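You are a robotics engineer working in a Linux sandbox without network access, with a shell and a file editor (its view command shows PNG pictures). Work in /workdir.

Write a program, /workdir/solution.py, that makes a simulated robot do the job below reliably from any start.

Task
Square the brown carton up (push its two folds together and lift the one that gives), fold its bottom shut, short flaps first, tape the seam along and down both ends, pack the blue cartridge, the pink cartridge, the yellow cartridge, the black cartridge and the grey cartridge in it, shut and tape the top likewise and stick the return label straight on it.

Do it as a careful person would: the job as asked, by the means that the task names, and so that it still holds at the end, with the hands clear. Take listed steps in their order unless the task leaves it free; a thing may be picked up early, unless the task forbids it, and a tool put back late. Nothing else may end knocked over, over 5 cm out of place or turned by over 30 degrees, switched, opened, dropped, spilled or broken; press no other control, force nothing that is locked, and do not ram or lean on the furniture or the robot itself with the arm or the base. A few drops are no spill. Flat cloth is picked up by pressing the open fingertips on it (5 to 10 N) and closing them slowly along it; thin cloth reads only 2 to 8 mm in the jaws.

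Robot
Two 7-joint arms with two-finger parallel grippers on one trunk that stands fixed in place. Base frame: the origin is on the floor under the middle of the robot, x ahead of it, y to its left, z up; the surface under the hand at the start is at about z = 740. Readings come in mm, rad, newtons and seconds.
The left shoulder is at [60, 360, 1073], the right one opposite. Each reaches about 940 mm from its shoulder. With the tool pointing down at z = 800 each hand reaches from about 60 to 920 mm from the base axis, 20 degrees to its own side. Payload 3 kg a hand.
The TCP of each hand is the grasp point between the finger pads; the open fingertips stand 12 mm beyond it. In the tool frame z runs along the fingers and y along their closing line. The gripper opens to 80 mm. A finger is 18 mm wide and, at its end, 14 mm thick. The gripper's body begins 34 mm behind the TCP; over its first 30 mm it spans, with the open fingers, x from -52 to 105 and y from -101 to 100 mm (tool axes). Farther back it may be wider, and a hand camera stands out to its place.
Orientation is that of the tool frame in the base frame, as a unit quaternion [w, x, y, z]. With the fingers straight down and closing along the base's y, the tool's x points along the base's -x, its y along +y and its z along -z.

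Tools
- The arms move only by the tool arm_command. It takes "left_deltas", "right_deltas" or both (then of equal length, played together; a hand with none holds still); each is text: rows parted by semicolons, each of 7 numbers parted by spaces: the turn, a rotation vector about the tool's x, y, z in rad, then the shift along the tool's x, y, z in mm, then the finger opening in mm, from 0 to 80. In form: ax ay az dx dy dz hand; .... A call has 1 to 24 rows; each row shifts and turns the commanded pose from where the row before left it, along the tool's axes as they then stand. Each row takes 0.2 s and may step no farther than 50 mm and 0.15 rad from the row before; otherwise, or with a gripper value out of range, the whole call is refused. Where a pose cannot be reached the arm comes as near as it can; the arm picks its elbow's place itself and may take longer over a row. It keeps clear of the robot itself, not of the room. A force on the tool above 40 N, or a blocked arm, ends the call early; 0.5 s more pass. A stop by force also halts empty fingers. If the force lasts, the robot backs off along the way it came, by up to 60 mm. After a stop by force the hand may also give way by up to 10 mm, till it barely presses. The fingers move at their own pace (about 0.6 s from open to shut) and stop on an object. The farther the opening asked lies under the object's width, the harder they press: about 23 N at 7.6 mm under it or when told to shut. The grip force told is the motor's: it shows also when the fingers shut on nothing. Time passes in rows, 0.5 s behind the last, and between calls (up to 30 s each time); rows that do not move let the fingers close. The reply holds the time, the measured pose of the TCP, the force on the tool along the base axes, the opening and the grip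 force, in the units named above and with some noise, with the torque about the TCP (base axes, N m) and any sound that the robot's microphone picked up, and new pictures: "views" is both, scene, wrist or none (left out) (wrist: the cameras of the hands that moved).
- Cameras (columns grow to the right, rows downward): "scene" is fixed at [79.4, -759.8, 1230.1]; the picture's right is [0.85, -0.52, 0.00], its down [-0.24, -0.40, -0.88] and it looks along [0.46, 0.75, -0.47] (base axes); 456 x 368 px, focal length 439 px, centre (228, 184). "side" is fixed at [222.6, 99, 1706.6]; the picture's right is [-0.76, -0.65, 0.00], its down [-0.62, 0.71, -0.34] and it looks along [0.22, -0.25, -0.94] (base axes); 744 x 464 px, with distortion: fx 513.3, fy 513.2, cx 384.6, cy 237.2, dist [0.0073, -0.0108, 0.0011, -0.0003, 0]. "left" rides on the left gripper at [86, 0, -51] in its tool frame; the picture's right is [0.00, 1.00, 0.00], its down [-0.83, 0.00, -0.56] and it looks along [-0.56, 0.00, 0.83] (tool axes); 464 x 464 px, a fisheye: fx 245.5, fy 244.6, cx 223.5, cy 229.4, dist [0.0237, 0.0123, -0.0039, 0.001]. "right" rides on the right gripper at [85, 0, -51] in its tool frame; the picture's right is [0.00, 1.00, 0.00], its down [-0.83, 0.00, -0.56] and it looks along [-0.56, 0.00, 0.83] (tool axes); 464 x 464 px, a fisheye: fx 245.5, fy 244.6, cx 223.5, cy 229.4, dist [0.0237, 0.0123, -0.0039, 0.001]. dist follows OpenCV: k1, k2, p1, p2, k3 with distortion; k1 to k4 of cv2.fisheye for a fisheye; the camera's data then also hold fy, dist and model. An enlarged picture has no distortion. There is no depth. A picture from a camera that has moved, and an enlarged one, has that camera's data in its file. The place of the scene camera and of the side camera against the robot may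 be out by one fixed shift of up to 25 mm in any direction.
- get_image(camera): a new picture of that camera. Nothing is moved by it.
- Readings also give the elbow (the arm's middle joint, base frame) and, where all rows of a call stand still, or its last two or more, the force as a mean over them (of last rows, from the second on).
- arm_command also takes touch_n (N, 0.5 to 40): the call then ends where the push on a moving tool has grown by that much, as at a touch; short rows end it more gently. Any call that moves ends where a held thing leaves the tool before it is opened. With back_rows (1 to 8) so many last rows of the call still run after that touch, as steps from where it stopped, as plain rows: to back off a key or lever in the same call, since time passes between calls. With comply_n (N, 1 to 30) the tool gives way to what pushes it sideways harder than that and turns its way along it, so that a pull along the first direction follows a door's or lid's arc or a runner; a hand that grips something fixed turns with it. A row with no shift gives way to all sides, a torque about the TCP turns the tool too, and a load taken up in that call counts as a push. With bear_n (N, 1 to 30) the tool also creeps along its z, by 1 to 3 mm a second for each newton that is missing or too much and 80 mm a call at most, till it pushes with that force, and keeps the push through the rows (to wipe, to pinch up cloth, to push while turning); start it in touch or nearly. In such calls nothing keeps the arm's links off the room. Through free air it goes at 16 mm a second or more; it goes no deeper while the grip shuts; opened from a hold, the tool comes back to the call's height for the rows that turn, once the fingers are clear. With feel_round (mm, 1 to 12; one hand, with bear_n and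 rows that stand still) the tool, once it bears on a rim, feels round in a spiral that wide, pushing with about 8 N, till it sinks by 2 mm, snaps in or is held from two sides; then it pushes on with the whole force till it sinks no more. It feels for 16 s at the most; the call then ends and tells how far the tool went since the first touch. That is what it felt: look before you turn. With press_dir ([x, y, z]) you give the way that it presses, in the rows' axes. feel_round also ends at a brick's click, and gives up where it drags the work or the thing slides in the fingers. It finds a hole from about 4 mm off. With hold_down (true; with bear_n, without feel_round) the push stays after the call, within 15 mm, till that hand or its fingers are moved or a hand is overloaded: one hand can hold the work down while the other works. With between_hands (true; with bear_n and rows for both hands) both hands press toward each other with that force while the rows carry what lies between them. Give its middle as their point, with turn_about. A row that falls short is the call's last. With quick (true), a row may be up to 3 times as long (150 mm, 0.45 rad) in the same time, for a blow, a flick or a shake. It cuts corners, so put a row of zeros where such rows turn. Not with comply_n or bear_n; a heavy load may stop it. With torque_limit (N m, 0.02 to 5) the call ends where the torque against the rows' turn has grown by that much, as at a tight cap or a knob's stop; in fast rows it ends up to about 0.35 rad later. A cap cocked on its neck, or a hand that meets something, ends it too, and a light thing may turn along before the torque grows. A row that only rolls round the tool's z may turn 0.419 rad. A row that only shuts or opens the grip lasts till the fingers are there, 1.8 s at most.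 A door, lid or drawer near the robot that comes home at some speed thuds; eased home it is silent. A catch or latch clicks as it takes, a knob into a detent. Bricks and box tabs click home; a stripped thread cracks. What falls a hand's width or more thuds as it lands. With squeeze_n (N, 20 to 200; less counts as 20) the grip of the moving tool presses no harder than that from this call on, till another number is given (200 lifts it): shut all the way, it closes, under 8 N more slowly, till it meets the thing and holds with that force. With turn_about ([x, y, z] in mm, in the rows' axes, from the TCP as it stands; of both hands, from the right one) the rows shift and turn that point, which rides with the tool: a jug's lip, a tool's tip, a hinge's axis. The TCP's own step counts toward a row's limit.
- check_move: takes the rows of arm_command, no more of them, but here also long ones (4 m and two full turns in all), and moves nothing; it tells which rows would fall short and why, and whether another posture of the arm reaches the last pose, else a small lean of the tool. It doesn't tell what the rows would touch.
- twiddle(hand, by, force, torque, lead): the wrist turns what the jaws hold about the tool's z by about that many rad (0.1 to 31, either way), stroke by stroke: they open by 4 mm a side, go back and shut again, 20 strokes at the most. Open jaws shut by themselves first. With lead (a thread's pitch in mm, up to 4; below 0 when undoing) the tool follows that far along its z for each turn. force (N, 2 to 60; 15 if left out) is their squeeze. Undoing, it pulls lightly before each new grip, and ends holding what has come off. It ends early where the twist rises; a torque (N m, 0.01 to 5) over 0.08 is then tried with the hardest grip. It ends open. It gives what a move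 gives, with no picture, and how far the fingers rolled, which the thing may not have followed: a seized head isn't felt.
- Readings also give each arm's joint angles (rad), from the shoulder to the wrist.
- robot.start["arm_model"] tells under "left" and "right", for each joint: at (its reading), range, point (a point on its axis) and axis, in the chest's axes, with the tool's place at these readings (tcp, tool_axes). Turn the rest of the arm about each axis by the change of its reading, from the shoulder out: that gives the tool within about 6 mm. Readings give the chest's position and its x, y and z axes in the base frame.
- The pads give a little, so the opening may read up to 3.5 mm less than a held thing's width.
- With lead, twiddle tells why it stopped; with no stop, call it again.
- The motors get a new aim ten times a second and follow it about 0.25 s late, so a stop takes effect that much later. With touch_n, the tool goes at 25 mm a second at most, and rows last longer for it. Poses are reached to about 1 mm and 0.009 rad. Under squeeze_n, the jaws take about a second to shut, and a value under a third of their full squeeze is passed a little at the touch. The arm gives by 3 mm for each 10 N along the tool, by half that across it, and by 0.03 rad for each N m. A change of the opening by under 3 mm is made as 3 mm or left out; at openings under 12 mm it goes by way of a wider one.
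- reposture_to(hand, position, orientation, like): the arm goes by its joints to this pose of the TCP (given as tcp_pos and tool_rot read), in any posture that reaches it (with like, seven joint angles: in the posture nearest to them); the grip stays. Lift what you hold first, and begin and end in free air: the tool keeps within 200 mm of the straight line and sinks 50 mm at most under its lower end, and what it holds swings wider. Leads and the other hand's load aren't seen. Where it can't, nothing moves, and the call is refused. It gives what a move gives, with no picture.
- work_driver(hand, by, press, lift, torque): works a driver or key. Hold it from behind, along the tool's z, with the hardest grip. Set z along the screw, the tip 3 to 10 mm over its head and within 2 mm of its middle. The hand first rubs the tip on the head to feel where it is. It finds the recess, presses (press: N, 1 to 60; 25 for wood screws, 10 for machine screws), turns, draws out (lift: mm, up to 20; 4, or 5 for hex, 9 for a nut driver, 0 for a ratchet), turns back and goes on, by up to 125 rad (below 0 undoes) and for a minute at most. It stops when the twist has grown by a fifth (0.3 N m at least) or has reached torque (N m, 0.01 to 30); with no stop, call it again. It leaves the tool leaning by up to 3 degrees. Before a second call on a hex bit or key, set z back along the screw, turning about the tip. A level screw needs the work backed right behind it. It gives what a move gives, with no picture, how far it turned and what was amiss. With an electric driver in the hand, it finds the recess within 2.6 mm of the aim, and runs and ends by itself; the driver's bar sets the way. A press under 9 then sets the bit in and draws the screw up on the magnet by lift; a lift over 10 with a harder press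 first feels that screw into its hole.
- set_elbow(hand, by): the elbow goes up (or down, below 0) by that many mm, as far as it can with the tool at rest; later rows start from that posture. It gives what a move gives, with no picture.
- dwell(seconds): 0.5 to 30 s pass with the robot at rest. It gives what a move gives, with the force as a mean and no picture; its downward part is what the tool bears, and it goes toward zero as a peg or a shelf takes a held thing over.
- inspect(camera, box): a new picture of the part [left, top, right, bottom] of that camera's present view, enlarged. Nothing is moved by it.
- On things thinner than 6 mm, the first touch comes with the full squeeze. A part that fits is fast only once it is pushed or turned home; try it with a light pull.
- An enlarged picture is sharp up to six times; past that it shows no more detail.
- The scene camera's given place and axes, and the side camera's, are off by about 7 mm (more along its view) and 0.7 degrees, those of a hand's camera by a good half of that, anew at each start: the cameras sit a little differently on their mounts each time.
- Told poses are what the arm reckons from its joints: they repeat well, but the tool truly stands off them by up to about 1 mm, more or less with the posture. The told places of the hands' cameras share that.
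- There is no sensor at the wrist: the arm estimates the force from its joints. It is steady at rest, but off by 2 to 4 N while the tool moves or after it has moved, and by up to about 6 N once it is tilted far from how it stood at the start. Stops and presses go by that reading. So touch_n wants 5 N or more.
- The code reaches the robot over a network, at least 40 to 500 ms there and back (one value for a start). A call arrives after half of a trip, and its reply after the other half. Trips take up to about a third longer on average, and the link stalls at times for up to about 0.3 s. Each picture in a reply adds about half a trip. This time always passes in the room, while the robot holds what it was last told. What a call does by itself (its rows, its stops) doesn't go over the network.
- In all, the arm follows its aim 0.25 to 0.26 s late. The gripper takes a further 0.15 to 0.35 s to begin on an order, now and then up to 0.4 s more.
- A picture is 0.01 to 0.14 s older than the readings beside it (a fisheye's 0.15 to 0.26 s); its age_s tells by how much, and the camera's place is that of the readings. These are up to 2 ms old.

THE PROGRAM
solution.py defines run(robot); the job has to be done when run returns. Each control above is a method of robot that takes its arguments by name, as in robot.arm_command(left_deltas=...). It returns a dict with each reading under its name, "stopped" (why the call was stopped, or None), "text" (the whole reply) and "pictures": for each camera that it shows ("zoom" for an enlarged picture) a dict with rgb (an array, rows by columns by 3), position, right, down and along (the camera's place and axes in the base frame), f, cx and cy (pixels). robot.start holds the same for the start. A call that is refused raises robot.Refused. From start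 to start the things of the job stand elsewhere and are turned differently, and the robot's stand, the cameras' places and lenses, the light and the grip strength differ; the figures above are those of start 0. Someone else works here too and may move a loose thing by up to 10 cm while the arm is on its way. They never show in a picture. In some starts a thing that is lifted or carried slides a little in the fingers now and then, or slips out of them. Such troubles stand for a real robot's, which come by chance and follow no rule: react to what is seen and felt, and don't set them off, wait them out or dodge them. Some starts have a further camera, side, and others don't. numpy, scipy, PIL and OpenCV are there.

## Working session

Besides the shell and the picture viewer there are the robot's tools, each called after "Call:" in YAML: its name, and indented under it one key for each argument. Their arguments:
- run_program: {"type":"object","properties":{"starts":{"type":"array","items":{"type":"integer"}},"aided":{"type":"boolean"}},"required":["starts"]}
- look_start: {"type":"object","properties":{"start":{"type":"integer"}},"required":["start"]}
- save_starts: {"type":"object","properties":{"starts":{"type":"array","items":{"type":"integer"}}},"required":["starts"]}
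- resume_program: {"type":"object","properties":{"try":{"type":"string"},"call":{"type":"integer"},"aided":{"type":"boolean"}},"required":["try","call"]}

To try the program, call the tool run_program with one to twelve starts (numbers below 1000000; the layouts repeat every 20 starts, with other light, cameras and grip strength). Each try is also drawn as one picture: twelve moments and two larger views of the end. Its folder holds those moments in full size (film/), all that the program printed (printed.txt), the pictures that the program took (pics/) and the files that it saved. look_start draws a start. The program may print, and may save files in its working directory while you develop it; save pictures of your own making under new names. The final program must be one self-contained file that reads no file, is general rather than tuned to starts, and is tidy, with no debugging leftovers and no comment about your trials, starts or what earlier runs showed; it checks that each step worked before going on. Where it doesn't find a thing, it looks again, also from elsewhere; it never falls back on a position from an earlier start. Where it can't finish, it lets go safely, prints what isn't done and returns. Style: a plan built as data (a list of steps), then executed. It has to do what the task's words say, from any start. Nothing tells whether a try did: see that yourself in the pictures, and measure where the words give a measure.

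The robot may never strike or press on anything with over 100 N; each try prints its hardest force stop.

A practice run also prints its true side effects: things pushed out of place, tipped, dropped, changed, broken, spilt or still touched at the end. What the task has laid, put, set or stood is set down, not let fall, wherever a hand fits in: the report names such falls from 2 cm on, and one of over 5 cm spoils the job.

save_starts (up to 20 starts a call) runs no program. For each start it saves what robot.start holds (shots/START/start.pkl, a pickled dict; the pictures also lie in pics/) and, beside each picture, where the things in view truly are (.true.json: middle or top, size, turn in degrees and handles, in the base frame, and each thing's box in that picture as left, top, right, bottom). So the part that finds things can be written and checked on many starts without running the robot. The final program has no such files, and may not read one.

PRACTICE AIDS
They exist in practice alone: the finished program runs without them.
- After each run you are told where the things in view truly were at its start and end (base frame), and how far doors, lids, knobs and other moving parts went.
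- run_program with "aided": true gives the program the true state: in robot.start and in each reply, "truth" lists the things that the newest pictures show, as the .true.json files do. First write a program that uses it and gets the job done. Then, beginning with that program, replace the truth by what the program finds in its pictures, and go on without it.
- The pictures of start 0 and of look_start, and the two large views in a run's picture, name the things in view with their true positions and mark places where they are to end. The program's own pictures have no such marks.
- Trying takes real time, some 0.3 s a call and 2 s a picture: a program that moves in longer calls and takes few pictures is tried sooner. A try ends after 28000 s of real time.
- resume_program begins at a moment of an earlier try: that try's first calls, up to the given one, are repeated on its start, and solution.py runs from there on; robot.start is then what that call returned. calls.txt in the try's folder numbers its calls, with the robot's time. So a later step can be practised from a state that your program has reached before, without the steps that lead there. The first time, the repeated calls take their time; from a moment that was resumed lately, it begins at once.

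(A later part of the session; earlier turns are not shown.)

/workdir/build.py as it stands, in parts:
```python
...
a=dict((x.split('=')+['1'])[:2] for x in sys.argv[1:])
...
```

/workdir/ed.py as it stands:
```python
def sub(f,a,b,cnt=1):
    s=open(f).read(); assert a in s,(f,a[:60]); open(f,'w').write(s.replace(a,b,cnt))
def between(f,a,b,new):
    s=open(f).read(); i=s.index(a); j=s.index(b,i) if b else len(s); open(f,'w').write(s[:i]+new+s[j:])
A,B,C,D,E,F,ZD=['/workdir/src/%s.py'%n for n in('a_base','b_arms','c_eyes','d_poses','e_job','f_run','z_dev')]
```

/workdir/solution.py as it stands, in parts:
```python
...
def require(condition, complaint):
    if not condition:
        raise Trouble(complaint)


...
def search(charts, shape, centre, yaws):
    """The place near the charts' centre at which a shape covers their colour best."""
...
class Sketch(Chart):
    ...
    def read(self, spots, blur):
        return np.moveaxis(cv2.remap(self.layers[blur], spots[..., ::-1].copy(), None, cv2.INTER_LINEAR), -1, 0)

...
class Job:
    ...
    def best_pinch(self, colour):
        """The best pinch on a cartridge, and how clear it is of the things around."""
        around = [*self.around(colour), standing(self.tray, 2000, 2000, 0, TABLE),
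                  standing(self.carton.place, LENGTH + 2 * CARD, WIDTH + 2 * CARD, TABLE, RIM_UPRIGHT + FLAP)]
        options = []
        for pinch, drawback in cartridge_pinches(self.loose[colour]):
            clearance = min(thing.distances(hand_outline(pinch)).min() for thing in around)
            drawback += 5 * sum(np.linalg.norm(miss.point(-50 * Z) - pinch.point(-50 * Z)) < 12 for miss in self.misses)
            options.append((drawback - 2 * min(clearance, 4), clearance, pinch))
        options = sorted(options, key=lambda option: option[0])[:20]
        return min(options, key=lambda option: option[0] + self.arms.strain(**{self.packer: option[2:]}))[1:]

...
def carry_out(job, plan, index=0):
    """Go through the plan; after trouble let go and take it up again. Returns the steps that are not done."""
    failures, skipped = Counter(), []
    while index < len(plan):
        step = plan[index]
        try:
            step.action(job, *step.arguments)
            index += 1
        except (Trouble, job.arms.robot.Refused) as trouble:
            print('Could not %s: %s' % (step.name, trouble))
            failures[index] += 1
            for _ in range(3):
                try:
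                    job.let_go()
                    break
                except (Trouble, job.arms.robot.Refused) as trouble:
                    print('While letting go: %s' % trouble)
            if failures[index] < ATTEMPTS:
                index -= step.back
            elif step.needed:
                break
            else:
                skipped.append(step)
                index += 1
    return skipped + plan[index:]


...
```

```bash
cd /workdir; sed -n '330,580p;612,700p' src/c_eyes.py
```

```text
        across, up = (self.place.w, Z) if self.rim else (Z, self.place.w)
        slant = WIDTH * (u * cos(self.shear) + across * sin(self.shear))
        corner = self.place.at(z=self.rim - DEPTH / 2) - slant / 2 if self.rim else self.place.at(z=TABLE + CARD)
        corner = corner - u * LENGTH / 2
        solids = [solid(np.r_[corner[:2], TABLE], u * LENGTH, slant, Z)] if self.rim else []     # the shade within
        lower = 90 if self.rim == RIM_UPRIGHT else 0
        for edge, upper, drop in zip((u * LENGTH, slant, -u * LENGTH, -slant), self[3:], (0, SHORT_DROP) * 2):
            along = unit(edge)
            inward = across * (along @ u) - u * (along @ across)
            solids.append(solid(corner - up * (DEPTH / 2 - drop), edge, -inward * CARD, up * (DEPTH - 2 * drop)))
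            for end, angle in ((up, upper), (-up, lower)):
                solids.append(solid(corner + end * (DEPTH / 2 - drop) + along * 4, edge - along * 8,
                                    FLAP * (end * cos(angle) + inward * sin(angle)),
                                    CARD * (end * sin(angle) - inward * cos(angle))))
            corner = corner + edge
        return solids


def round_hub(radius, *heights):
    return np.array([(122 + radius * cos(angle), 26.5 + radius * sin(angle), z)
                     for angle in range(8, 360, 15) for z in heights])


GUN_HUB, GUN_AXLE, GUN_ROLL = round_hub(36.3, 54), round_hub(36.3, 4), round_hub(51, 5, 53)
GUN_HANDLE = np.array([(a, side * b, HANDLE_HEIGHT + up * z) for a in (-65, 63) for side in (-1, 1) for up in (-1, 1)
                       for b, z in ((10.5, 12), (7, 16.5))])
GUN_BOSS = solid([43, -9, 3], 20 * X, 18 * Y, 12 * Z)
GUN_PLATE = np.array([(47, 39, 0), (151, 39, 0), (232, -35, 0), (226, -45, 0), (47, -14, 0)])
ON_PLATE, OVERTURNED, ON_HEAD = (HANDLE_HEIGHT, 0, 0), (23, 4, -180), (163, -49, -90)     # height, slope and roll
GUN_RESTS = ON_HEAD, ON_PLATE, OVERTURNED, (36, 21, -90), (19, 7, 90)


class Gun(namedtuple('Gun', 'x y yaw height slope roll', defaults=(HANDLE_HEIGHT, 0, 0))):
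    """The tape gun: where its handle's middle is, how the handle points to the head, and its roll about the handle.

    Its own frame lies on the table under that middle while it rests on its side plate, as it should.
    """

    @property
    def place(self):
        return Place(*self[:3])

    @property
    def rest(self):
        """The nearest of the ways in which it can rest on the table."""
        return min(GUN_RESTS, key=lambda rest: np.abs(wrap(np.subtract(self[4:], rest[1:]))).sum())

    @property
    def frame(self):
        R = turn(Z, self.yaw) @ turn(Y, -self.slope) @ turn(X, self.roll)
        return Pose(self.place.at(z=TABLE + self.height) - R[:, 2] * HANDLE_HEIGHT, R, 0)

    def lies_well(self):
        return abs(self.slope) < 4 and abs(wrap(self.roll)) < 8

    def holding(self, grasp):
        return Pose(self.frame.point(grasp.p), self.frame.R @ grasp.R, 0)

    def shape(self, *parts):
        frame = self.frame
        return [frame.p + part @ frame.R.T for part in parts or (GUN_HANDLE, GUN_HUB)]


class GunChart(Chart):
    """A chart that draws the green parts of a gun, but for what its side plate and its tape hide."""

    def draw(self, gun):
        frame = gun.frame
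        side = (self.p - frame.p) @ frame.R[:, 2]
        if side > 0:
            return super().draw(gun.shape(GUN_HANDLE, GUN_BOSS, *[GUN_HUB] * int(side > 54)))
        return super().draw(gun.shape(GUN_HANDLE, GUN_BOSS, GUN_AXLE)) * (1 - super().draw(gun.shape(GUN_PLATE)))


def handle_shape(place):
    return [standing(place, 120, 22, TABLE + 15, TABLE + 42).corners()]


def feeder_block(feeder):
    return standing(feeder, 120, 118, TABLE, LABEL_HEIGHT - 3)


def cartridge_shape(place):
    return [standing(place, *CARTRIDGE[:2], TABLE, TABLE + CARTRIDGE[2]).corners()]


def cartridge_marks():
    """Points on a cartridge's edges as (point, direction, normal, normal), and on its paint as (point, normal)."""
    edges, paint = [], []
    for (along, out, aside), s, t in itertools.product(itertools.permutations((X, Y, Z)), (-1, 1), (-1, 1)):
        for share in (-0.36, -0.12, 0.12, 0.36):
            spot, normal = along * share + (out * s + aside * t) / 2, out * s
            if out.argmax() < aside.argmax():
                edges.append((spot * CARTRIDGE, along * CARTRIDGE, normal, aside * t))
            if out is Y:
                edges.append((STICKER[0] + spot * STICKER[1], along * STICKER[1] * 0.6, normal, normal))
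            if normal[2] > 0 and abs(share) < 0.2:
                edges.append((CHIP[0] + spot * CHIP[1], along * 40, normal, normal))
            if abs(share) < 0.2:
                paint.append(((spot + along * share) * CARTRIDGE - 3 * aside * t, normal * (along @ CARTRIDGE)))
    return (np.float32(marks).transpose(1, 0, 2) for marks in (edges, paint))


EDGES, PAINT = cartridge_marks()
RESTING = np.eye(3), turn(X, 90), turn(Y, 90)
FLIPS = np.array([np.eye(3)] * 9 + [turn(axis, 180) for axis in (X, Y, Z)])
CHIPS = np.float32(FLIPS[-4:] @ (CHIP[0] + Z * CHIP[1] / 2))        # where its chip may be, whichever way round it is
POLISHING = (3.5, 42, 24, 6), (2, 20, 30, 8), (1, 8, 40, 10), (0.6, 5, 60, 8)    # blur, poses kept, tries, rounds


class Sketch(Chart):
    """A chart that also holds golden specks, and edges as complex numbers that turn twice as fast as the edges do."""

    def __init__(self, view, colour, place, half):
        super().__init__(view, colour, place, TABLE + 30, half, 1)
        light = cv2.GaussianBlur(np.log(self.rgb + 0.15), None, 0.8)
        edges = -((np.gradient(light, axis=0) + 1j * np.gradient(light, axis=1)) ** 2).mean(-1)
        contrast = np.sqrt(np.abs(edges)) + 1e-6
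        edges *= self.clear / contrast / (contrast + 0.03)
        self.mask = colour(self.rgb / np.percentile(self.rgb.mean(-1), 90)) * self.clear       # whatever the exposure
        gold = yellow(self.rgb) * self.clear
        specks = np.maximum(0, gold - 2 * cv2.blur(gold, (31, 31)))
        layers = np.float32(np.dstack([edges.real, edges.imag, self.mask, self.clear, specks]))
        self.layers = {blur: cv2.GaussianBlur(layers, None, blur) for blur, *_ in POLISHING}

    def cast(self, points):
        rays = points - np.float32(self.p)
        origin = np.float32(self.p - self.corner)
        return origin[:2] - rays[..., :2] * (origin[2] / rays[..., 2:])

    def read(self, spots, blur):
        return np.moveaxis(cv2.remap(self.layers[blur], spots[..., ::-1].copy(), None, cv2.INTER_LINEAR), -1, 0)

    def support(self, p, R, blur):
        """For a stack of cartridge poses: edges found and in sight, paint found and in sight, and chips found."""
        p, back, eye = p[:, None], R.transpose(0, 2, 1), (np.float32(self.p) - p[:, None]) @ R
        points = p + EDGES[0] @ back
        spots = self.cast(points)
        along = (self.cast(points + 0.01 * EDGES[1] @ back) - spots).view(np.complex64)[..., 0]
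        length = np.abs(along) * (np.maximum(*(((eye - EDGES[0]) * normal).sum(-1) for normal in EDGES[2:])) > 10)
        real, imaginary, _, clear, _ = self.read(spots, blur)
        edge = ((real + 1j * imaginary) * (np.conj(along) / (np.abs(along) + 1e-9)) ** 2).real
        area = np.maximum(((eye - PAINT[0]) * PAINT[1]).sum(-1), 0) / 6000
        paint = self.read(self.cast(p + PAINT[0] @ back), blur)[2:4]
        chips = self.read(self.cast(p + CHIPS @ back), blur)[4] * ((eye - CHIPS)[..., 2] * CHIPS[:, 2] > 0)
        return np.array([edge * length, clear * length]).sum(-1), (paint * area).sum(-1), chips


# ------------------------------------------------------------------ finding the things

def match_carton(views, guesses, spot, gun):
    """How well the best of the guessed states of the carton can be made to fit the views, and that fit."""
    results = []
    for guess in guesses:
        level = guess.rim - 30 if guess.rim else TABLE + 8 + WIDTH / 2 * sin(guess.shear)
        coarse, fine = ([CardChart(view, spot, level, mm, gun) for view in views] for mm in (5, 2))
        carton = guess.centred(search(coarse, lambda middle: guess.centred(middle).shape(),
                                      spot, guess.place.yaw + np.arange(-48, 49, 8)))
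        spread = [50, 50, 20] + [6] * (len(carton.numbers()) - 3)
        for charts, blurs in ((coarse, (15, 7)), (fine, (3, 1.5))):
            carton = carton.with_numbers(fit(charts, lambda numbers: guess.with_numbers(numbers).shape(),
                                             carton.numbers(), spread, blurs))
        turned_round = abs(carton.place.yaw - guess.place.yaw) > 65
        results.append((np.mean([chart.agreement(carton.shape()) for chart in fine]) - turned_round, carton))
    return max(results, key=lambda result: result[0])


def rough_place(views, colour, shape, centre, z, reach, yaws):
    return search([Chart(view, colour, centre, z, reach, 4) for view in views], shape, centre, yaws)


def match_gun(view, spot):
    """The place of the gun if it lies near a spot as it should, or None."""
    place = rough_place([view], green, lambda place: Gun(*place).shape(), spot, TABLE + 44, 320, range(-180, 180, 8))
    chart = Chart(view, green, place.shifted(50), TABLE + 44, 170, 1)
    gun = Gun(*fit([chart], lambda numbers: Gun(*numbers).shape(), place, [50, 50, 20]))
    return gun.place if min(chart.agreement([part]) for part in gun.shape()) > 0.55 else None


def match_fallen_gun(views, spot):
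    """The gun near a spot, whichever way it rests or leans, or None."""
    handle = rough_place(views, green, handle_shape, spot, TABLE + 30, 260, range(0, 180, 8))
    coarse, fine = ([GunChart(view, green, handle, TABLE + 35, 220, mm) for view in views] for mm in (4, 1.5))
    tape = [Chart(view, brown, handle, TABLE + 35, 220, 4) for view in views]

    def fitted(guess, charts, blurs):
        gun = Gun(*fit(charts, Gun._make, guess, [30, 30, 10, 3, 2, 2], blurs))
        lean = np.subtract(gun[3:], gun.rest)
        shown = np.mean([np.average(chart.mask, weights=chart.draw(gun.shape(GUN_ROLL)) + 1e-6) for chart in tape])
        misfit = np.mean([(chart.misfit(gun, 4) ** 2).sum() for chart in charts])
        return misfit + (wrap(lean) ** 2).sum() / 4 + 1500 * soft(shown, 0.25, 0), gun

    raised = rough_place(views, green, lambda place: Gun(*place, *ON_HEAD).shape(GUN_HANDLE), spot,
                         TABLE + ON_HEAD[0], 260, range(0, 360, 15))
    guesses = [Gun(*handle.shifted(yaw=yaw), *rest) for yaw in (0, 180) for rest in GUN_RESTS[1:]]
    rough = sorted(fitted(guess, coarse, (10, 5)) for guess in [*guesses, Gun(*raised, *ON_HEAD)])
    _, gun = min(fitted(guess, fine, (4, 2)) for _, guess in rough[:3])
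    return gun if np.mean([chart.agreement(gun) for chart in fine]) > 0.5 else None


def gun_droop(view, hand):
    """How far the gun has turned between the fingers: its butt then nears the camera and looks wider."""
    width = 0.1
    for side in (-1, 1):
        points = np.array([[hand.point((x, side * y, -13)) for y in np.arange(0.1, 30, 0.2)] for x in (66, 70, 74)])
        rgb = view.sample(points)[0]
        r, g, _ = shares(rgb)
        tint, dark = soft(g - r, 0.04, 0.12), soft(rgb[..., 0], 0.06, 0.03)     # its middle is dark when very near
        paint = np.minimum.accumulate(np.maximum(tint, dark), 1) * tint * soft(rgb[..., 1] - rgb[..., 0], 0.015, 0.04)
        width += np.median(np.maximum.accumulate(paint[:, ::-1], 1).sum(1)) * 0.2
    return np.degrees(np.arctan(0.46 * (1 - HANDLE / width)))


def match_cartridge(views, colour, spot, reach, others, least):
    """The cartridge of a colour that stands, lies or leans near a spot, outside the other things, or None."""
    sketches = [Sketch(view, INKS[colour], spot, reach + 130) for view in views]

    def rate(p, R, blur):
        shape, p, R = p.shape[:-1], np.float32(p.reshape(-1, 3)), np.float32(R.reshape(-1, 3, 3))
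        edge, paint, chips = map(sum, zip(*(sketch.support(p, R, blur) for sketch in sketches)))
        tilt = np.degrees(np.arccos(np.minimum(1, np.abs(R[:, 2]).max(1))))
        afloat = np.abs(p[:, 2] - np.abs(R[:, 2]) @ CARTRIDGE / 2 - TABLE - 3)
        score = edge[0] / (edge[1] + 5) * (0.3 + paint[0] / (paint[1] + 2)) * (1 + chips.max(1) / len(views))
        score *= 1 - 0.06 * soft(tilt, 0, 8) - 0.02 * np.sqrt(np.maximum(0, afloat - 2))
        for other in others:
            score *= soft(other.distances(p), 1, 8)
        return score.reshape(shape)

    starts = []
    for rest in RESTING:
        points = grid(spot, TABLE + 5 + np.abs(rest[2]) @ CARTRIDGE / 2, reach, 6)
        turns = [turn(Z, yaw) @ rest for yaw in range(0, 180, 12)]
        scores = np.array([rate(points, np.tile(R, (points.size // 3, 1, 1)), POLISHING[0][0]) for R in turns])
        best = np.float32(scores.max(0))
        peaks = sorted(zip(*np.nonzero(best == cv2.dilate(best, np.ones((3, 3))))), key=lambda peak: -best[peak])
        starts += [(points[peak], turns[scores.argmax(0)[peak]]) for peak in peaks[:14]]
    p, R = (np.array(part) for part in zip(*starts))
    random = np.random.default_rng(0)
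    for blur, kept, tries, rounds in POLISHING:
        best = np.argsort(-rate(p, R, blur))[:kept]
        p, R = p[best], R[best]
        for _ in range(rounds):
            shifts, swings = random.normal(size=(2, tries, len(p), 3)) * random.random((tries, len(p), 1)) * blur
            turns = Rotation.from_rotvec(swings.reshape(-1, 3) / 20).as_matrix().reshape(tries, -1, 3, 3)
            p, R = np.r_[[p], p + 1.2 * shifts], np.r_[[R], turns @ R @ random.choice(FLIPS, (tries, len(R)))]
            scores = rate(p, R, blur)
            best = scores.argmax(0), np.arange(scores.shape[1])
            p, R, score = p[best], R[best], scores[best]
    return Block(p[score.argmax()], R[score.argmax()], CARTRIDGE) if score.max() > least else None



# ------------------------------------------------------------------ looking

def looking(place, back, height, dip=10):
    """An open hand whose camera looks along a place's yaw from behind and above it, and dip degrees over it."""
    tilt = np.degrees(np.arctan2(back, height)) + dip - CAMERA_TILT
    return pose_with(CAMERA, place.at(-back, 0, TABLE + height), leaning(-place.u, tilt, -place.u), 80)


def from_above(hand, spot):
    """Three looks straight down from round a spot, with the hand just higher than the open carton."""
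    spot = spot._replace(yaw=-SIDE[hand] * np.interp(spot.x, [400, 800], [45, 125]))
    return [looking(spot.shifted(u, w), 0, 292, 0) for u, w in ((-10, -80), (90, 0), (-10, 80))]


def from_three_sides(spot):
    """Looks from the left, the front and the right of a spot, with the hand higher than all that stands about."""
    return [looking(spot._replace(yaw=yaw), 130, 400, 15) for yaw in (-80, -10, 60)]


def surroundings(place, step):
    """Where to look for a thing that is no longer at its place."""
    return [place] + [Place(place.x + x * step, place.y + y * step, place.yaw)
                      for x, y in ((0, -1), (0, 1), (1, 0), (-1, 0))]


class Eyes:
    """Finds the things with the hands' cameras."""

    def __init__(self, robot, arms):
        self.robot, self.arms = robot, arms
        self.mounts = {hand: np.zeros(6) for hand in HANDS}
        self.whites = {hand: np.ones(3) for hand in HANDS}
        self.views = {}

    def view(self, hand):
        picture = self.robot.get_image(camera=hand)['pictures'][hand]
        return View(picture, self.arms.width(hand), self.mounts[hand], self.whites[hand])

    def look(self, **poses):
        self.arms.bring(**{hand: [pose] for hand, pose in poses.items()})
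        self.arms.move(**{hand: self.arms.within_reach(hand, pose) for hand, pose in poses.items()}, slack=60)
        return {hand: self.view(hand) for hand in poses}

    def survey(self):
        """Look over the table from four sides, and learn from that how the cameras sit and see."""
        self.mounts = {hand: np.zeros(6) for hand in HANDS}
        self.whites = {hand: np.ones(3) for hand in HANDS}
        rounds = [self.look(left=looking(Place(600, 100, yaw), back, height, 0),
                            right=looking(Place(600, -300, yaw), back, height, 0))
                  for yaw, back, height in ((50, 280, 450), (0, 280, 500), (-50, 280, 450), (0, 20, 480))]
        views = {hand: [pair[hand] for pair in rounds] for hand in HANDS}
        self.mounts = find_mounts(views, {hand: self.arms.pose(hand) for hand in HANDS})
        self.whites = {hand: white_of(views[hand][-1]) for hand in HANDS}
        return {hand: [View(view.picture, 80, self.mounts[hand], self.whites[hand]) for view in views[hand]]
                for hand in HANDS}

    def from_side(self, hand, spot):
        """A look across a spot from the hand's own side, as steep as the arm can reach."""
        for more in range(0, 300, 30):
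            pose = looking(spot._replace(yaw=90 * SIDE[hand] - 15), 230 + more, 510 - more / 3)
            if self.arms.within_reach(hand, pose) is pose:
                break
        return pose

    def carton(self, guesses, gun):
        """The carton, seen from its left and its right, in the one of the guessed states that fits best."""
        spots = surroundings(guesses[0].middle, 120)
        for _ in range(6):
            spot = spots.pop(0)
            self.views = self.look(**{hand: self.from_side(hand, spot) for hand in HANDS})
            agreement, carton = match_carton(self.views.values(), guesses, spot, gun)
            if agreement > 0.45 and carton.middle.distance(spot) < 45:
                return carton
            if agreement > 0.3 and carton.middle.distance(spot) >= 45:
                spots.insert(0, carton.middle)
            if not spots:
                break
        raise Trouble('the carton is not to be seen as it should be')

    def scan(self, hand, poses):
        poses = [self.arms.within_reach(hand, pose) for pose in poses]
        self.arms.bring(**{hand: poses})
        views = []
        for pose in poses:
            self.arms.move(**{hand: pose}, slack=60)
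            views.append(self.view(hand))
        return views
```

```bash
cd /workdir; cat build.py; python3 - <<'E'
from ed import *
sub(E,'''        options = sorted(options, key=lambda option: option[0])[:20]
''','''        require(options, 'the %s cartridge offers no hold' % colour)
        options = sorted(options, key=lambda option: option[0])[:20]
''')
sub(C,'''else None



# ---''','''else None


# ---''')
sub(F,'''    failures, skipped = Counter(), []
''','''    failures, skipped = Counter(), []
    troubles = Trouble, job.arms.robot.Refused, ValueError      # the last: a picture that nothing can be fitted to
''')
s=open(F).read().replace('except (Trouble, job.arms.robot.Refused) as trouble','except troubles as trouble'); open(F,'w').write(s)
E
./build.py final; cat > tidy.py <<'E'
import ast,re,collections
s=open('solution.py').read(); t=ast.parse(s)
print('lines',s.count('\n'),'long',[i+1 for i,l in enumerate(s.split('\n')) if len(l)>120],'trail',[i+1 for i,l in enumerate(s.split('\n')) if l!=l.rstrip()], 'triple blank',s.count('\n\n\n\n'))
words=collections.Counter(re.findall(r'[A-Za-z_]\w*',s))
for n in ast.walk(t):
    if isinstance(n,(ast.FunctionDef,ast.ClassDef)) and words[n.name]<2 and n.name!='run': print('unused def',n.name)
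    if isinstance(n,ast.FunctionDef):
        st={x.id for x in ast.walk(n) if isinstance(x,ast.Name) and isinstance(x.ctx,ast.Store)}|{a.arg for a in n.args.args}
        ld={x.id for x in ast.walk(n) if isinstance(x,ast.Name) and isinstance(x.ctx,ast.Load)}
        u=st-ld-{'_','self'}
        if u: print('unused in',n.name,u)
ld={x.id for x in ast.walk(t) if isinstance(x,ast.Name) and isinstance(x.ctx,ast.Load)}
for n in t.body:
    if isinstance(n,ast.Assign):
        for x in ast.walk(n):
            if isinstance(x,ast.Name) and isinstance(x.ctx,ast.Store) and x.id not in ld: print('unused const',x.id)
at=collections.defaultdict(set)
for x in ast.walk(t):
    if isinstance(x,ast.Attribute): at[x.attr].add(type(x.ctx).__name__)
print('store-only attrs',[k for k,v in at.items() if v=={'Store'}])
print([l for l in s.split('\n') if re.search(r'\b(open\(|truth|pickle|start \d|run \d|debug|trial)',l)])
E
python3 tidy.py; cat mock18.txt | cut -c1-330
```

```text
#!/usr/bin/env python3
"""build.py [from=RUN:STEP] [last=N] [v=1] [f=maxfails] [quiet=0] [x=extra.py] | final"""
import sys,glob,base64,pickle,zlib
a=dict((x.split('=')+['1'])[:2] for x in sys.argv[1:])
rd=lambda n:open('/workdir/src/'+n+'.py').read()
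s=''.join(rd(n).rstrip('\n')+'\n\n\n' for n in['a_base','b_arms','c_eyes','d_poses','e_job'])+rd('f_run').lstrip('\n')
if 'final' not in a:
    dev={k:int(a[k]) for k in('last','v','f','quiet') if k in a}
    if 'from' in a:
        r,st=a['from'].split(':'); d=sorted(glob.glob('/workdir/runs/'+r+'*'))[0]; b=open(f'{d}/state_{st}.bin','rb').read()
        dev.update(first=int(st.rstrip('abcdefgh')),state=base64.b64encode(b).decode()); print('resume',d.split('/')[-1],pickle.loads(zlib.decompress(b))[0])
    s+='\nDEV=%r\n'%dev+rd('z_dev')+(open(a['x']).read() if 'x' in a else '')
if 'chunk' in a: s=s.replace('len(rows[hand]), 24)','len(rows[hand]), %s)'%a['chunk']).replace('[i:i + 24]','[i:i + %s]'%a['chunk'])
open('/workdir/solution.py','w').write(s); compile(s,'s','exec')
lines 2046 long [] trail [] triple blank 0
store-only attrs []
[]
0 edge 246 spot 435 -227 gap 12 t1234  
    
1 edge 249 spot 435 -325 gap -85 t1269  
    2 gunr=7 | 25 limitr+4@620=5Traceback (most recent call last):
  File "<stdin>", line 6, in <module>
  File "/workdir/ed.py", line 2, in sub
    s=open(f).read(); assert a in s,(f,a[:60]); open(f,'w').write(s.replace(a,b,cnt))
                             ^^^^^^
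AssertionError: ('/workdir/src/c_eyes.py', 'else None\n\n\n\n# ---')
```

```bash
cd /workdir; python3 - <<'E'
from ed import *
sub(F,'''    failures, skipped = Counter(), []
''','''    failures, skipped = Counter(), []
    troubles = Trouble, job.arms.robot.Refused, ValueError      # the last: a picture that nothing can be fitted to
''')
s=open(F).read().replace('except (Trouble, job.arms.robot.Refused) as trouble','except troubles as trouble'); open(F,'w').write(s)
E
grep -c "offers no hold" src/e_job.py; ./build.py final; python3 tidy.py; sleep 150; cat mock18.txt | cut -c1-330
```

```text
1
lines 2047 long [] trail [] triple blank 0
store-only attrs []
[]
0 edge 246 spot 435 -227 gap 12 t1234  
    
1 edge 249 spot 435 -325 gap -85 t1269  
    2 gunr=7 | 25 limitr+4@620=5
2 edge 296 spot 435 -282 gap -42 t1246  
    25 limitr+4@620=4
3 edge 445 spot 580 -256 gap -16 t1268  
    17 nor_sink=1 limitr+7@544=5 limitr+7@549=2 leafr=17
4 edge 348 spot 483 -229 gap 10 t1243  
    
5 edge 297 spot 435 -365 gap -125 t1258  
    13 cartonr@549=14
6 edge 348 spot 483 -291 gap -51 t1261  
    
7 edge 346 spot 481 -293 gap -53 t1259  
    11 gunr=5 | 17 leafr=24
8 edge 250 spot 435 -304 gap -64 t1271  
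    1 box-edge=-17 | 2 gunr=7 | 19 leafr=24 | 24 limitl+4@603=6 | 25 limitr+4@616=6 limitr+4@620=4
9 edge 297 spot 435 -266 gap -26 t1245  
    17 leafl=16 | 25 limitr+4@620=5
10 edge 252 spot 435 -284 gap -44 t1239  
    25 limitr+4@620=4
11 edge 299 spot 435 -321 gap -81 t1268  
    1 box-tray=4 box-edge=-6 | 25 limitr+4@620=5
12 edge 245 spot 435 -291 gap -51 t1272  
    2 gunr=7 | 13 cartonr@549=14 | 17 leafr=16 | 25 limitr+4@616=6 limitr+4@620=4
13 edge 247 spot 435 -171 gap 68 t1234  
    2 gunr=7
14 edge 349 spot 484 -262 gap -22 t1270  
    
15 edge 245 spot 435 -313 gap -73 t1267  
    2 gunr=7 | 25 limitr+4@616=6 limitr+4@620=4
16 edge 442 spot 577 -274 gap -34 t1268  
    
17 edge 349 spot 484 -266 gap -26 t1266  
    
18 edge 297 spot 435 -258 gap -18 t1247  
    1 box-gun=7 | 2 gunr=4 | 25 limitr+4@620=5
19 edge 250 spot 435 -228 gap 11 t1239  
    
```

```bash
cd /workdir; cp solution.py old/final_117.py
```

```text
(no output)
```

Call:
run_program:
  starts: [80,82,83,86,87,88,90,91,93,95,98,101]

```text
start 80: the program ran to its end; ended at 1350 s after 590 calls; force stops 0; side effects: none; picture: runs/117_start80/film.png
truly, at the start (base frame, mm): brown carton middle [444.0, -182.0, 742.0], turned -102.0 degrees; blue cartridge middle [345.0, 84.0, 764.0], turned -92.0 degrees; brown carton inside top [400.0, -173.0, 818.0], turned -102.0 degrees; pink cartridge middle [400.0, 80.0, 764.0], turned -97.0 degrees; yellow cartridge middle [456.0, 77.0, 764.0], turned -93.0 degrees; black cartridge middle [512.0, 73.0, 764.0], turned -91.0 degrees; grey cartridge middle [568.0, 69.0, 764.0], turned -96.0 degrees; return label middle [496.0, 255.0, 815.0], turned -115.0 degrees; label feeder middle [526.0, 241.0, 777.0], turned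 -115.0 degrees; brown carton left top flap middle [534.0, -165.0, 748.0], turned to 0.0 degrees (shut 90.0, open 0.0); brown carton front top flap middle [531.0, -200.0, 742.0], turned to 0.0 degrees (shut 90.0, open 0.0); brown carton left wall middle [451.0, -148.0, 748.0], turned to 2.0 degrees (shut 90.0, open 0.0); carton leaflet middle [828.0, -72.0, 873.0], turned -74.0 degrees; brown carton back top flap middle [501.0, -347.0, 751.0], turned to 0.0 degrees (shut 90.0, open 0.0); cartridge tray middle [456.0, 77.0, 747.0], turned -94.0 degrees; brown carton left bottom flap middle [368.0, -131.0, 748.0], turned to 0.0 degrees (shut 90.0, open 0.0)
truly, at the end (base frame, mm): brown carton middle [509.0, -247.0, 792.0], turned -107.0 degrees; blue cartridge middle [379.0, -210.0, 765.0], turned -106.0 degrees; brown carton inside top [436.0, -225.0, 748.0], turned -107.0 degrees; pink cartridge middle [494.0, -244.0, 767.0], turned -107.0 degrees; yellow cartridge middle [471.0, -238.0, 767.0], turned -107.0 degrees; black cartridge middle [448.0, -230.0, 767.0], turned -107.0 degrees; grey cartridge middle [424.0, -221.0, 767.0], turned -107.0 degrees; return label middle [395.0, -208.0, 845.0], turned 163.0 degrees; label feeder middle [526.0, 241.0, 777.0], turned -115.0 degrees; green tape gun middle [508.0, -519.0, 769.0], turned -10.0 degrees; green two-by-four brick middle [551.0, 650.0, 752.0], turned 91.0 degrees; blue two-by-two brick middle [611.0, 633.0, 752.0], turned -92.0 degrees; brown carton right top flap middle [412.0, -298.0, 839.0], turned to 89.9 degrees (shut 90.0, open 0.0); brown carton right wall middle [402.0, -335.0, 792.0], turned to 87.5 degrees (shut 90.0, open 0.0)
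truly, parts that move: brown carton left top flap turns from 90 (shut) to 0 (open) degrees: 0 at the start, 0 to 147.4 on the way, 89.9 at the end; brown carton front top flap turns from 90 (shut) to 0 (open) degrees: 0 at the start, -142.2 to 90.3 on the way, 90.1 at the end; brown carton left wall turns from 90 (shut) to 0 (open) degrees: 2 at the start, 2 to 97.2 on the way, 87.5 at the end; brown carton back top flap turns from 90 (shut) to 0 (open) degrees: 0 at the start, -136.5 to 90.3 on the way, 90.2 at the end; brown carton left bottom flap turns from 90 (shut) to 0 (open) degrees: 0 at the start, 0 to 148.5 on the way, 89.7 at the end; brown carton right top flap turns from 90 (shut) to 0 (open) degrees: -0 at the start, -0 to 149.6 on the way, 89.9 at the end; brown carton right wall turns from 90 (shut) to 0 (open) degrees: 2 at the start, 2 to 134.5 on the way, 87.5 at the end; brown carton back wall turns from 90 (shut) to 0 (open) degrees: 178 at the start, 45.5 to 178 on the way, 92.5 at the end
The carton is packed, taped and labelled.

start 82: the program ran to its end; ended at 1560 s after 647 calls; force stops 0; side effects: none; picture: runs/117_start82/film.png
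truly, at the start (base frame, mm): brown carton middle [537.0, -194.0, 742.0], turned -105.0 degrees; blue cartridge middle [393.0, 29.0, 764.0], turned -92.0 degrees; brown carton inside top [494.0, -182.0, 818.0], turned -105.0 degrees; pink cartridge middle [449.0, 26.0, 764.0], turned -97.0 degrees; yellow cartridge middle [505.0, 22.0, 764.0], turned -93.0 degrees; black cartridge middle [561.0, 18.0, 764.0], turned -91.0 degrees; grey cartridge middle [616.0, 14.0, 764.0], turned -96.0 degrees; return label middle [484.0, 176.0, 815.0], turned -82.0 degrees; label feeder middle [517.0, 181.0, 777.0], turned -82.0 degrees; brown carton back top flap middle [583.0, -362.0, 751.0], turned to 0.0 degrees (shut 90.0, open 0.0); cartridge tray middle [505.0, 22.0, 747.0], turned -94.0 degrees; brown carton front top flap middle [623.0, -217.0, 742.0], turned to 0.0 degrees (shut 90.0, open 0.0); brown carton back wall middle [498.0, -338.0, 751.0], turned to 178.0 degrees (shut 90.0, open 0.0); brown carton left top flap middle [628.0, -182.0, 748.0], turned to 0.0 degrees (shut 90.0, open 0.0); brown carton right top flap middle [570.0, -395.0, 744.0], turned to -0.0 degrees (shut 90.0, open 0.0); brown carton left wall middle [546.0, -160.0, 748.0], turned to 2.0 degrees (shut 90.0, open 0.0)
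truly, at the end (base frame, mm): brown carton middle [508.0, -306.0, 792.0], turned -110.0 degrees; blue cartridge middle [381.0, -262.0, 765.0], turned -110.0 degrees; brown carton inside top [436.0, -280.0, 748.0], turned -110.0 degrees; pink cartridge middle [491.0, -309.0, 766.0], turned -110.0 degrees; yellow cartridge middle [468.0, -301.0, 766.0], turned -110.0 degrees; black cartridge middle [449.0, -284.0, 767.0], turned -110.0 degrees; grey cartridge middle [426.0, -276.0, 767.0], turned -110.0 degrees; return label middle [484.0, 176.0, 815.0], turned -82.0 degrees; green tape gun middle [551.0, -556.0, 769.0], turned -11.0 degrees; label feeder middle [517.0, 181.0, 777.0], turned -82.0 degrees; brown carton right top flap middle [408.0, -352.0, 839.0], turned to 90.0 degrees (shut 90.0, open 0.0); brown carton right wall middle [396.0, -388.0, 792.0], turned to 87.7 degrees (shut 90.0, open 0.0); green two-by-four brick middle [601.0, 600.0, 752.0], turned 91.0 degrees; blue two-by-two brick middle [661.0, 583.0, 752.0], turned -92.0 degrees; brown carton front top flap middle [472.0, -293.0, 843.0], turned to 90.1 degrees (shut 90.0, open 0.0)
truly, parts that move: brown carton back top flap turns from 90 (shut) to 0 (open) degrees: 0 at the start, -147 to 90.3 on the way, 90.3 at the end; brown carton front top flap turns from 90 (shut) to 0 (open) degrees: 0 at the start, -133.4 to 90.3 on the way, 90.1 at the end; brown carton back wall turns from 90 (shut) to 0 (open) degrees: 178 at the start, 45 to 178 on the way, 92.3 at the end; brown carton left top flap turns from 90 (shut) to 0 (open) degrees: 0 at the start, 0 to 150.1 on the way, 90 at the end; brown carton right top flap turns from 90 (shut) to 0 (open) degrees: -0 at the start, -0 to 146.5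 on the way, 90 at the end; brown carton left wall turns from 90 (shut) to 0 (open) degrees: 2 at the start, 2 to 135 on the way, 87.7 at the end; brown carton right wall turns from 90 (shut) to 0 (open) degrees: 2 at the start, 2 to 135 on the way, 87.7 at the end; brown carton left bottom flap turns from 90 (shut) to 0 (open) degrees: 0 at the start, 0 to 149.6 on the way, 89.7 at the end
Could not lay the label on the carton: the label is not to be seen
Could not lay the label on the carton: the label is not to be seen
Could not lay the label on the carton: the label is not to be seen
Could not lay the label on the carton: the label is not to be seen
Not done: lay the label on the carton; press the label down; take the hands clear

start 83: the program ran to its end; ended at 1339 s after 603 calls; force stops 0; side effects: black cartridge was let fall 2 cm into its place; picture: runs/117_start83/film.png
truly, at the start (base frame, mm): brown carton middle [650.0, -215.0, 742.0], turned -105.0 degrees; blue cartridge middle [564.0, 48.0, 764.0], turned -90.0 degrees; brown carton inside top [607.0, -204.0, 818.0], turned -105.0 degrees; pink cartridge middle [620.0, 46.0, 764.0], turned -95.0 degrees; yellow cartridge middle [676.0, 44.0, 764.0], turned -91.0 degrees; black cartridge middle [732.0, 42.0, 764.0], turned -89.0 degrees; grey cartridge middle [788.0, 40.0, 764.0], turned -94.0 degrees; return label middle [646.0, 187.0, 815.0], turned -84.0 degrees; label feeder middle [679.0, 191.0, 777.0], turned -84.0 degrees; brown carton back bottom flap middle [525.0, -337.0, 751.0], turned to 0.0 degrees (shut 90.0, open 0.0); brown carton front bottom flap middle [564.0, -192.0, 742.0], turned to 0.0 degrees (shut 90.0, open 0.0); brown carton left bottom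 flap middle [577.0, -159.0, 748.0], turned to 0.0 degrees (shut 90.0, open 0.0); cartridge tray middle [676.0, 44.0, 747.0], turned -92.0 degrees; brown carton right bottom flap middle [519.0, -372.0, 744.0], turned to -0.0 degrees (shut 90.0, open 0.0); brown carton back wall middle [610.0, -360.0, 751.0], turned to 178.0 degrees (shut 90.0, open 0.0); brown carton left wall middle [659.0, -181.0, 748.0], turned to 2.0 degrees (shut 90.0, open 0.0)
truly, at the end (base frame, mm): brown carton middle [656.0, -270.0, 792.0], turned -104.0 degrees; blue cartridge middle [523.0, -245.0, 767.0], turned 76.0 degrees; brown carton inside top [581.0, -251.0, 748.0], turned -104.0 degrees; pink cartridge middle [640.0, -271.0, 765.0], turned 76.0 degrees; yellow cartridge middle [616.0, -266.0, 765.0], turned 76.0 degrees; black cartridge middle [593.0, -261.0, 765.0], turned 76.0 degrees; grey cartridge middle [567.0, -253.0, 767.0], turned 75.0 degrees; return label middle [539.0, -237.0, 845.0], turned 166.0 degrees; label feeder middle [678.0, 191.0, 777.0], turned -84.0 degrees; brown carton right top flap middle [561.0, -325.0, 839.0], turned to 89.9 degrees (shut 90.0, open 0.0); brown carton right wall middle [553.0, -363.0, 792.0], turned to 87.5 degrees (shut 90.0, open 0.0)
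truly, parts that move: brown carton back bottom flap turns from 90 (shut) to 0 (open) degrees: 0 at the start, -2 to 90.3 on the way, 90 at the end; brown carton front bottom flap turns from 90 (shut) to 0 (open) degrees: 0 at the start, 0 to 90.3 on the way, 90 at the end; brown carton left bottom flap turns from 90 (shut) to 0 (open) degrees: 0 at the start, 0 to 149.6 on the way, 89.7 at the end; brown carton right bottom flap turns from 90 (shut) to 0 (open) degrees: -0 at the start, -0 to 148.5 on the way, 89.7 at the end; brown carton back wall turns from 90 (shut) to 0 (open) degrees: 178 at the start, 45.2 to 178 on the way, 92.5 at the end; brown carton left wall turns from 90 (shut) to 0 (open) degrees: 2 at the start, 2 to 134.8 on the way, 87.5 at the end; brown carton back top flap turns from 90 (shut) to 0 (open) degrees: 0 at the start, -134.1 to 90.3 on the way, 90.2 at the end; brown carton left top flap turns from 90 (shut) to 0 (open) degrees: 0 at the start, 0 to 147.3 on the way, 89.9 at the end
The carton is packed, taped and labelled.

start 86: the program ran to its end; ended at 1420 s after 654 calls; force stops 0; side effects: none; picture: runs/117_start86/film.png
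truly, at the start (base frame, mm): brown carton middle [520.0, -194.0, 742.0], turned -80.0 degrees; blue cartridge middle [448.0, 23.0, 764.0], turned -93.0 degrees; brown carton inside top [476.0, -202.0, 818.0], turned -80.0 degrees; pink cartridge middle [504.0, 18.0, 764.0], turned -98.0 degrees; yellow cartridge middle [559.0, 14.0, 764.0], turned -94.0 degrees; black cartridge middle [615.0, 9.0, 764.0], turned -92.0 degrees; grey cartridge middle [671.0, 4.0, 764.0], turned -97.0 degrees; return label middle [558.0, 213.0, 815.0], turned -114.0 degrees; brown carton back top flap middle [633.0, -327.0, 751.0], turned to 0.0 degrees (shut 90.0, open 0.0); label feeder middle [588.0, 200.0, 777.0], turned -114.0 degrees; brown carton back wall middle [545.0, -342.0, 751.0], turned to 178.0 degrees (shut 90.0, open 0.0); brown carton right wall middle [551.0, -377.0, 744.0], turned to 2.0 degrees (shut 90.0, open 0.0); brown carton front top flap middle [607.0, -179.0, 742.0], turned to 0.0 degrees (shut 90.0, open 0.0); brown carton left top flap middle [598.0, -145.0, 748.0], turned to 0.0 degrees (shut 90.0, open 0.0); brown carton left wall middle [514.0, -160.0, 748.0], turned to 2.0 degrees (shut 90.0, open 0.0); brown carton back bottom flap middle [458.0, -357.0, 751.0], turned to 0.0 degrees (shut 90.0, open 0.0)
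truly, at the end (base frame, mm): brown carton middle [557.0, -318.0, 792.0], turned -109.0 degrees; blue cartridge middle [429.0, -279.0, 767.0], turned 71.0 degrees; brown carton inside top [484.0, -293.0, 748.0], turned -109.0 degrees; pink cartridge middle [542.0, -316.0, 767.0], turned 71.0 degrees; yellow cartridge middle [519.0, -308.0, 767.0], turned 71.0 degrees; black cartridge middle [496.0, -302.0, 765.0], turned 72.0 degrees; grey cartridge middle [473.0, -292.0, 767.0], turned 71.0 degrees; return label middle [446.0, -271.0, 845.0], turned 161.0 degrees; green tape gun middle [563.0, -570.0, 769.0], turned -4.0 degrees; brown carton right top flap middle [459.0, -364.0, 839.0], turned to 89.9 degrees (shut 90.0, open 0.0); label feeder middle [588.0, 200.0, 777.0], turned -114.0 degrees; brown carton right wall middle [447.0, -400.0, 792.0], turned to 88.9 degrees (shut 90.0, open 0.0); green two-by-four brick middle [651.0, 600.0, 752.0], turned 91.0 degrees; brown carton front top flap middle [521.0, -305.0, 843.0], turned to 90.1 degrees (shut 90.0, open 0.0); brown carton back top flap middle [447.0, -283.0, 843.0], turned to 90.2 degrees (shut 90.0, open 0.0); blue two-by-two brick middle [711.0, 583.0, 752.0], turned -92.0 degrees
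truly, parts that move: brown carton back top flap turns from 90 (shut) to 0 (open) degrees: 0 at the start, -143.2 to 90.3 on the way, 90.2 at the end; brown carton back wall turns from 90 (shut) to 0 (open) degrees: 178 at the start, 45 to 178 on the way, 91.1 at the end; brown carton right wall turns from 90 (shut) to 0 (open) degrees: 2 at the start, 2 to 135 on the way, 88.9 at the end; brown carton front top flap turns from 90 (shut) to 0 (open) degrees: 0 at the start, -136.9 to 90.3 on the way, 90.1 at the end; brown carton left top flap turns from 90 (shut) to 0 (open) degrees: 0 at the start, 0 to 147.1 on the way, 89.9 at the end; brown carton left wall turns from 90 (shut) to 0 (open) degrees: 2 at the start, 2 to 135 on the way, 88.9 at the end; brown carton back bottom flap turns from 90 (shut) to 0 (open) degrees: 0 at the start, -1.9 to 90.3 on the way, 90 at the end; brown carton right bottom flap turns from 90 (shut) to 0 (open) degrees: -0 at the start, -0 to 155 on the way, 89.7 at the end
Could not take the tape gun for the top: stopped in row 8 (right hand): the held thing left the tool; the commanded pose is now the measured one
The carton is packed, taped and labelled.

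start 87: the program ran to its end; ended at 1379 s after 598 calls; force stops 0; side effects: none; picture: runs/117_start87/film.png
truly, at the start (base frame, mm): brown carton middle [558.0, -221.0, 742.0], turned -83.0 degrees; blue cartridge middle [457.0, 18.0, 764.0], turned -92.0 degrees; brown carton inside top [514.0, -226.0, 818.0], turned -83.0 degrees; pink cartridge middle [513.0, 14.0, 764.0], turned -97.0 degrees; yellow cartridge middle [569.0, 10.0, 764.0], turned -93.0 degrees; black cartridge middle [625.0, 7.0, 764.0], turned -91.0 degrees; grey cartridge middle [681.0, 3.0, 764.0], turned -96.0 degrees; return label middle [565.0, 171.0, 815.0], turned -87.0 degrees; brown carton back bottom flap middle [488.0, -380.0, 751.0], turned to 0.0 degrees (shut 90.0, open 0.0); brown carton back wall middle [576.0, -370.0, 751.0], turned to 178.0 degrees (shut 90.0, open 0.0); brown carton right bottom flap middle [496.0, -415.0, 744.0], turned to -0.0 degrees (shut 90.0, open 0.0); brown carton front bottom flap middle [470.0, -232.0, 742.0], turned to 0.0 degrees (shut 90.0, open 0.0); label feeder middle [598.0, 172.0, 777.0], turned -87.0 degrees; brown carton left bottom flap middle [469.0, -196.0, 748.0], turned to 0.0 degrees (shut 90.0, open 0.0); brown carton right wall middle [580.0, -405.0, 744.0], turned to 2.0 degrees (shut 90.0, open 0.0); brown carton left wall middle [554.0, -186.0, 748.0], turned to 2.0 degrees (shut 90.0, open 0.0)
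truly, at the end (base frame, mm): brown carton middle [554.0, -316.0, 792.0], turned -109.0 degrees; blue cartridge middle [425.0, -275.0, 767.0], turned 70.0 degrees; brown carton inside top [482.0, -291.0, 748.0], turned -109.0 degrees; pink cartridge middle [538.0, -314.0, 767.0], turned 71.0 degrees; yellow cartridge middle [516.0, -307.0, 767.0], turned 71.0 degrees; black cartridge middle [493.0, -300.0, 767.0], turned 71.0 degrees; grey cartridge middle [469.0, -291.0, 767.0], turned 69.0 degrees; return label middle [442.0, -273.0, 845.0], turned 161.0 degrees; green tape gun middle [537.0, -550.0, 769.0], turned -18.0 degrees; brown carton right top flap middle [456.0, -362.0, 839.0], turned to 89.9 degrees (shut 90.0, open 0.0); brown carton right wall middle [445.0, -398.0, 792.0], turned to 88.5 degrees (shut 90.0, open 0.0); label feeder middle [598.0, 172.0, 777.0], turned -87.0 degrees; green two-by-four brick middle [651.0, 600.0, 752.0], turned 91.0 degrees; brown carton front top flap middle [518.0, -303.0, 843.0], turned to 90.0 degrees (shut 90.0, open 0.0); brown carton back top flap middle [444.0, -282.0, 843.0], turned to 90.2 degrees (shut 90.0, open 0.0); blue two-by-two brick middle [711.0, 583.0, 752.0], turned -92.0 degrees
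truly, parts that move: brown carton back bottom flap turns from 90 (shut) to 0 (open) degrees: 0 at the start, -2 to 90.3 on the way, 90 at the end; brown carton back wall turns from 90 (shut) to 0 (open) degrees: 178 at the start, 45.5 to 178 on the way, 91.5 at the end; brown carton right bottom flap turns from 90 (shut) to 0 (open) degrees: -0 at the start, -0 to 148.4 on the way, 89.7 at the end; brown carton front bottom flap turns from 90 (shut) to 0 (open) degrees: 0 at the start, 0 to 90.3 on the way, 90 at the end; brown carton left bottom flap turns from 90 (shut) to 0 (open) degrees: 0 at the start, 0 to 148.2 on the way, 89.7 at the end; brown carton right wall turns from 90 (shut) to 0 (open) degrees: 2 at the start, 2 to 134.5 on the way, 88.5 at the end; brown carton left wall turns from 90 (shut) to 0 (open) degrees: 2 at the start, 2 to 134.5 on the way, 88.5 at the end; brown carton back top flap turns from 90 (shut) to 0 (open) degrees: 0 at the start, -151.1 to 90.3 on the way, 90.2 at the end
The carton is packed, taped and labelled.

start 88: the program ran to its end; ended at 1422 s after 625 calls; force stops 0; side effects: none; picture: runs/117_start88/film.png
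truly, at the start (base frame, mm): brown carton middle [465.0, -238.0, 742.0], turned -118.0 degrees; blue cartridge middle [440.0, -8.0, 764.0], turned -87.0 degrees; brown carton inside top [426.0, -217.0, 818.0], turned -118.0 degrees; pink cartridge middle [496.0, -7.0, 764.0], turned -92.0 degrees; yellow cartridge middle [552.0, -6.0, 764.0], turned -88.0 degrees; black cartridge middle [608.0, -4.0, 764.0], turned -86.0 degrees; grey cartridge middle [664.0, -3.0, 764.0], turned -91.0 degrees; return label middle [408.0, 146.0, 815.0], turned -94.0 degrees; brown carton front top flap middle [544.0, -279.0, 742.0], turned to 0.0 degrees (shut 90.0, open 0.0); brown carton left top flap middle [557.0, -247.0, 748.0], turned to 0.0 degrees (shut 90.0, open 0.0); brown carton back top flap middle [473.0, -412.0, 751.0], turned to 0.0 degrees (shut 90.0, open 0.0); brown carton left wall middle [482.0, -207.0, 748.0], turned to 2.0 degrees (shut 90.0, open 0.0); brown carton back wall middle [395.0, -370.0, 751.0], turned to 178.0 degrees (shut 90.0, open 0.0); label feeder middle [441.0, 144.0, 777.0], turned -94.0 degrees; carton leaflet middle [759.0, -382.0, 873.0], turned -99.0 degrees; brown carton left bottom flap middle [407.0, -167.0, 748.0], turned to 0.0 degrees (shut 90.0, open 0.0)
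truly, at the end (base frame, mm): brown carton middle [507.0, -333.0, 792.0], turned -112.0 degrees; blue cartridge middle [382.0, -289.0, 767.0], turned 68.0 degrees; brown carton inside top [436.0, -305.0, 748.0], turned -112.0 degrees; pink cartridge middle [493.0, -331.0, 767.0], turned 68.0 degrees; yellow cartridge middle [470.0, -323.0, 767.0], turned 68.0 degrees; black cartridge middle [447.0, -314.0, 765.0], turned 68.0 degrees; grey cartridge middle [425.0, -306.0, 767.0], turned 68.0 degrees; return label middle [397.0, -285.0, 845.0], turned 158.0 degrees; green tape gun middle [438.0, -623.0, 769.0], turned 9.0 degrees; brown carton right top flap middle [408.0, -375.0, 839.0], turned to 89.9 degrees (shut 90.0, open 0.0); green two-by-four brick middle [551.0, 550.0, 752.0], turned 91.0 degrees; brown carton right wall middle [394.0, -410.0, 792.0], turned to 88.6 degrees (shut 90.0, open 0.0); blue two-by-two brick middle [611.0, 533.0, 752.0], turned -92.0 degrees; label feeder middle [441.0, 144.0, 777.0], turned -94.0 degrees; black two-by-four building plate middle [682.0, 519.0, 745.0], turned -89.0 degrees; brown carton front top flap middle [472.0, -319.0, 843.0], turned to 90.1 degrees (shut 90.0, open 0.0)
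truly, parts that move: brown carton front top flap turns from 90 (shut) to 0 (open) degrees: 0 at the start, -141.1 to 90.3 on the way, 90.1 at the end; brown carton left top flap turns from 90 (shut) to 0 (open) degrees: 0 at the start, 0 to 147.9 on the way, 89.9 at the end; brown carton back top flap turns from 90 (shut) to 0 (open) degrees: 0 at the start, -138.6 to 90.3 on the way, 90.2 at the end; brown carton left wall turns from 90 (shut) to 0 (open) degrees: 2 at the start, 2 to 98.6 on the way, 88.6 at the end; brown carton back wall turns from 90 (shut) to 0 (open) degrees: 178 at the start, 45.5 to 178 on the way, 91.4 at the end; brown carton left bottom flap turns from 90 (shut) to 0 (open) degrees: 0 at the start, 0 to 147.5 on the way, 89.7 at the end; brown carton front bottom flap turns from 90 (shut) to 0 (open) degrees: 0 at the start, 0 to 90.3 on the way, 90 at the end; brown carton back bottom flap turns from 90 (shut) to 0 (open) degrees: 0 at the start, -2 to 90.4 on the way, 90 at the end
Could not pack the pink cartridge: the fingers met something on their way down
The carton is packed, taped and labelled.

start 90: the program ran to its end; ended at 1265 s after 590 calls; force stops 0; side effects: none; picture: runs/117_start90/film.png
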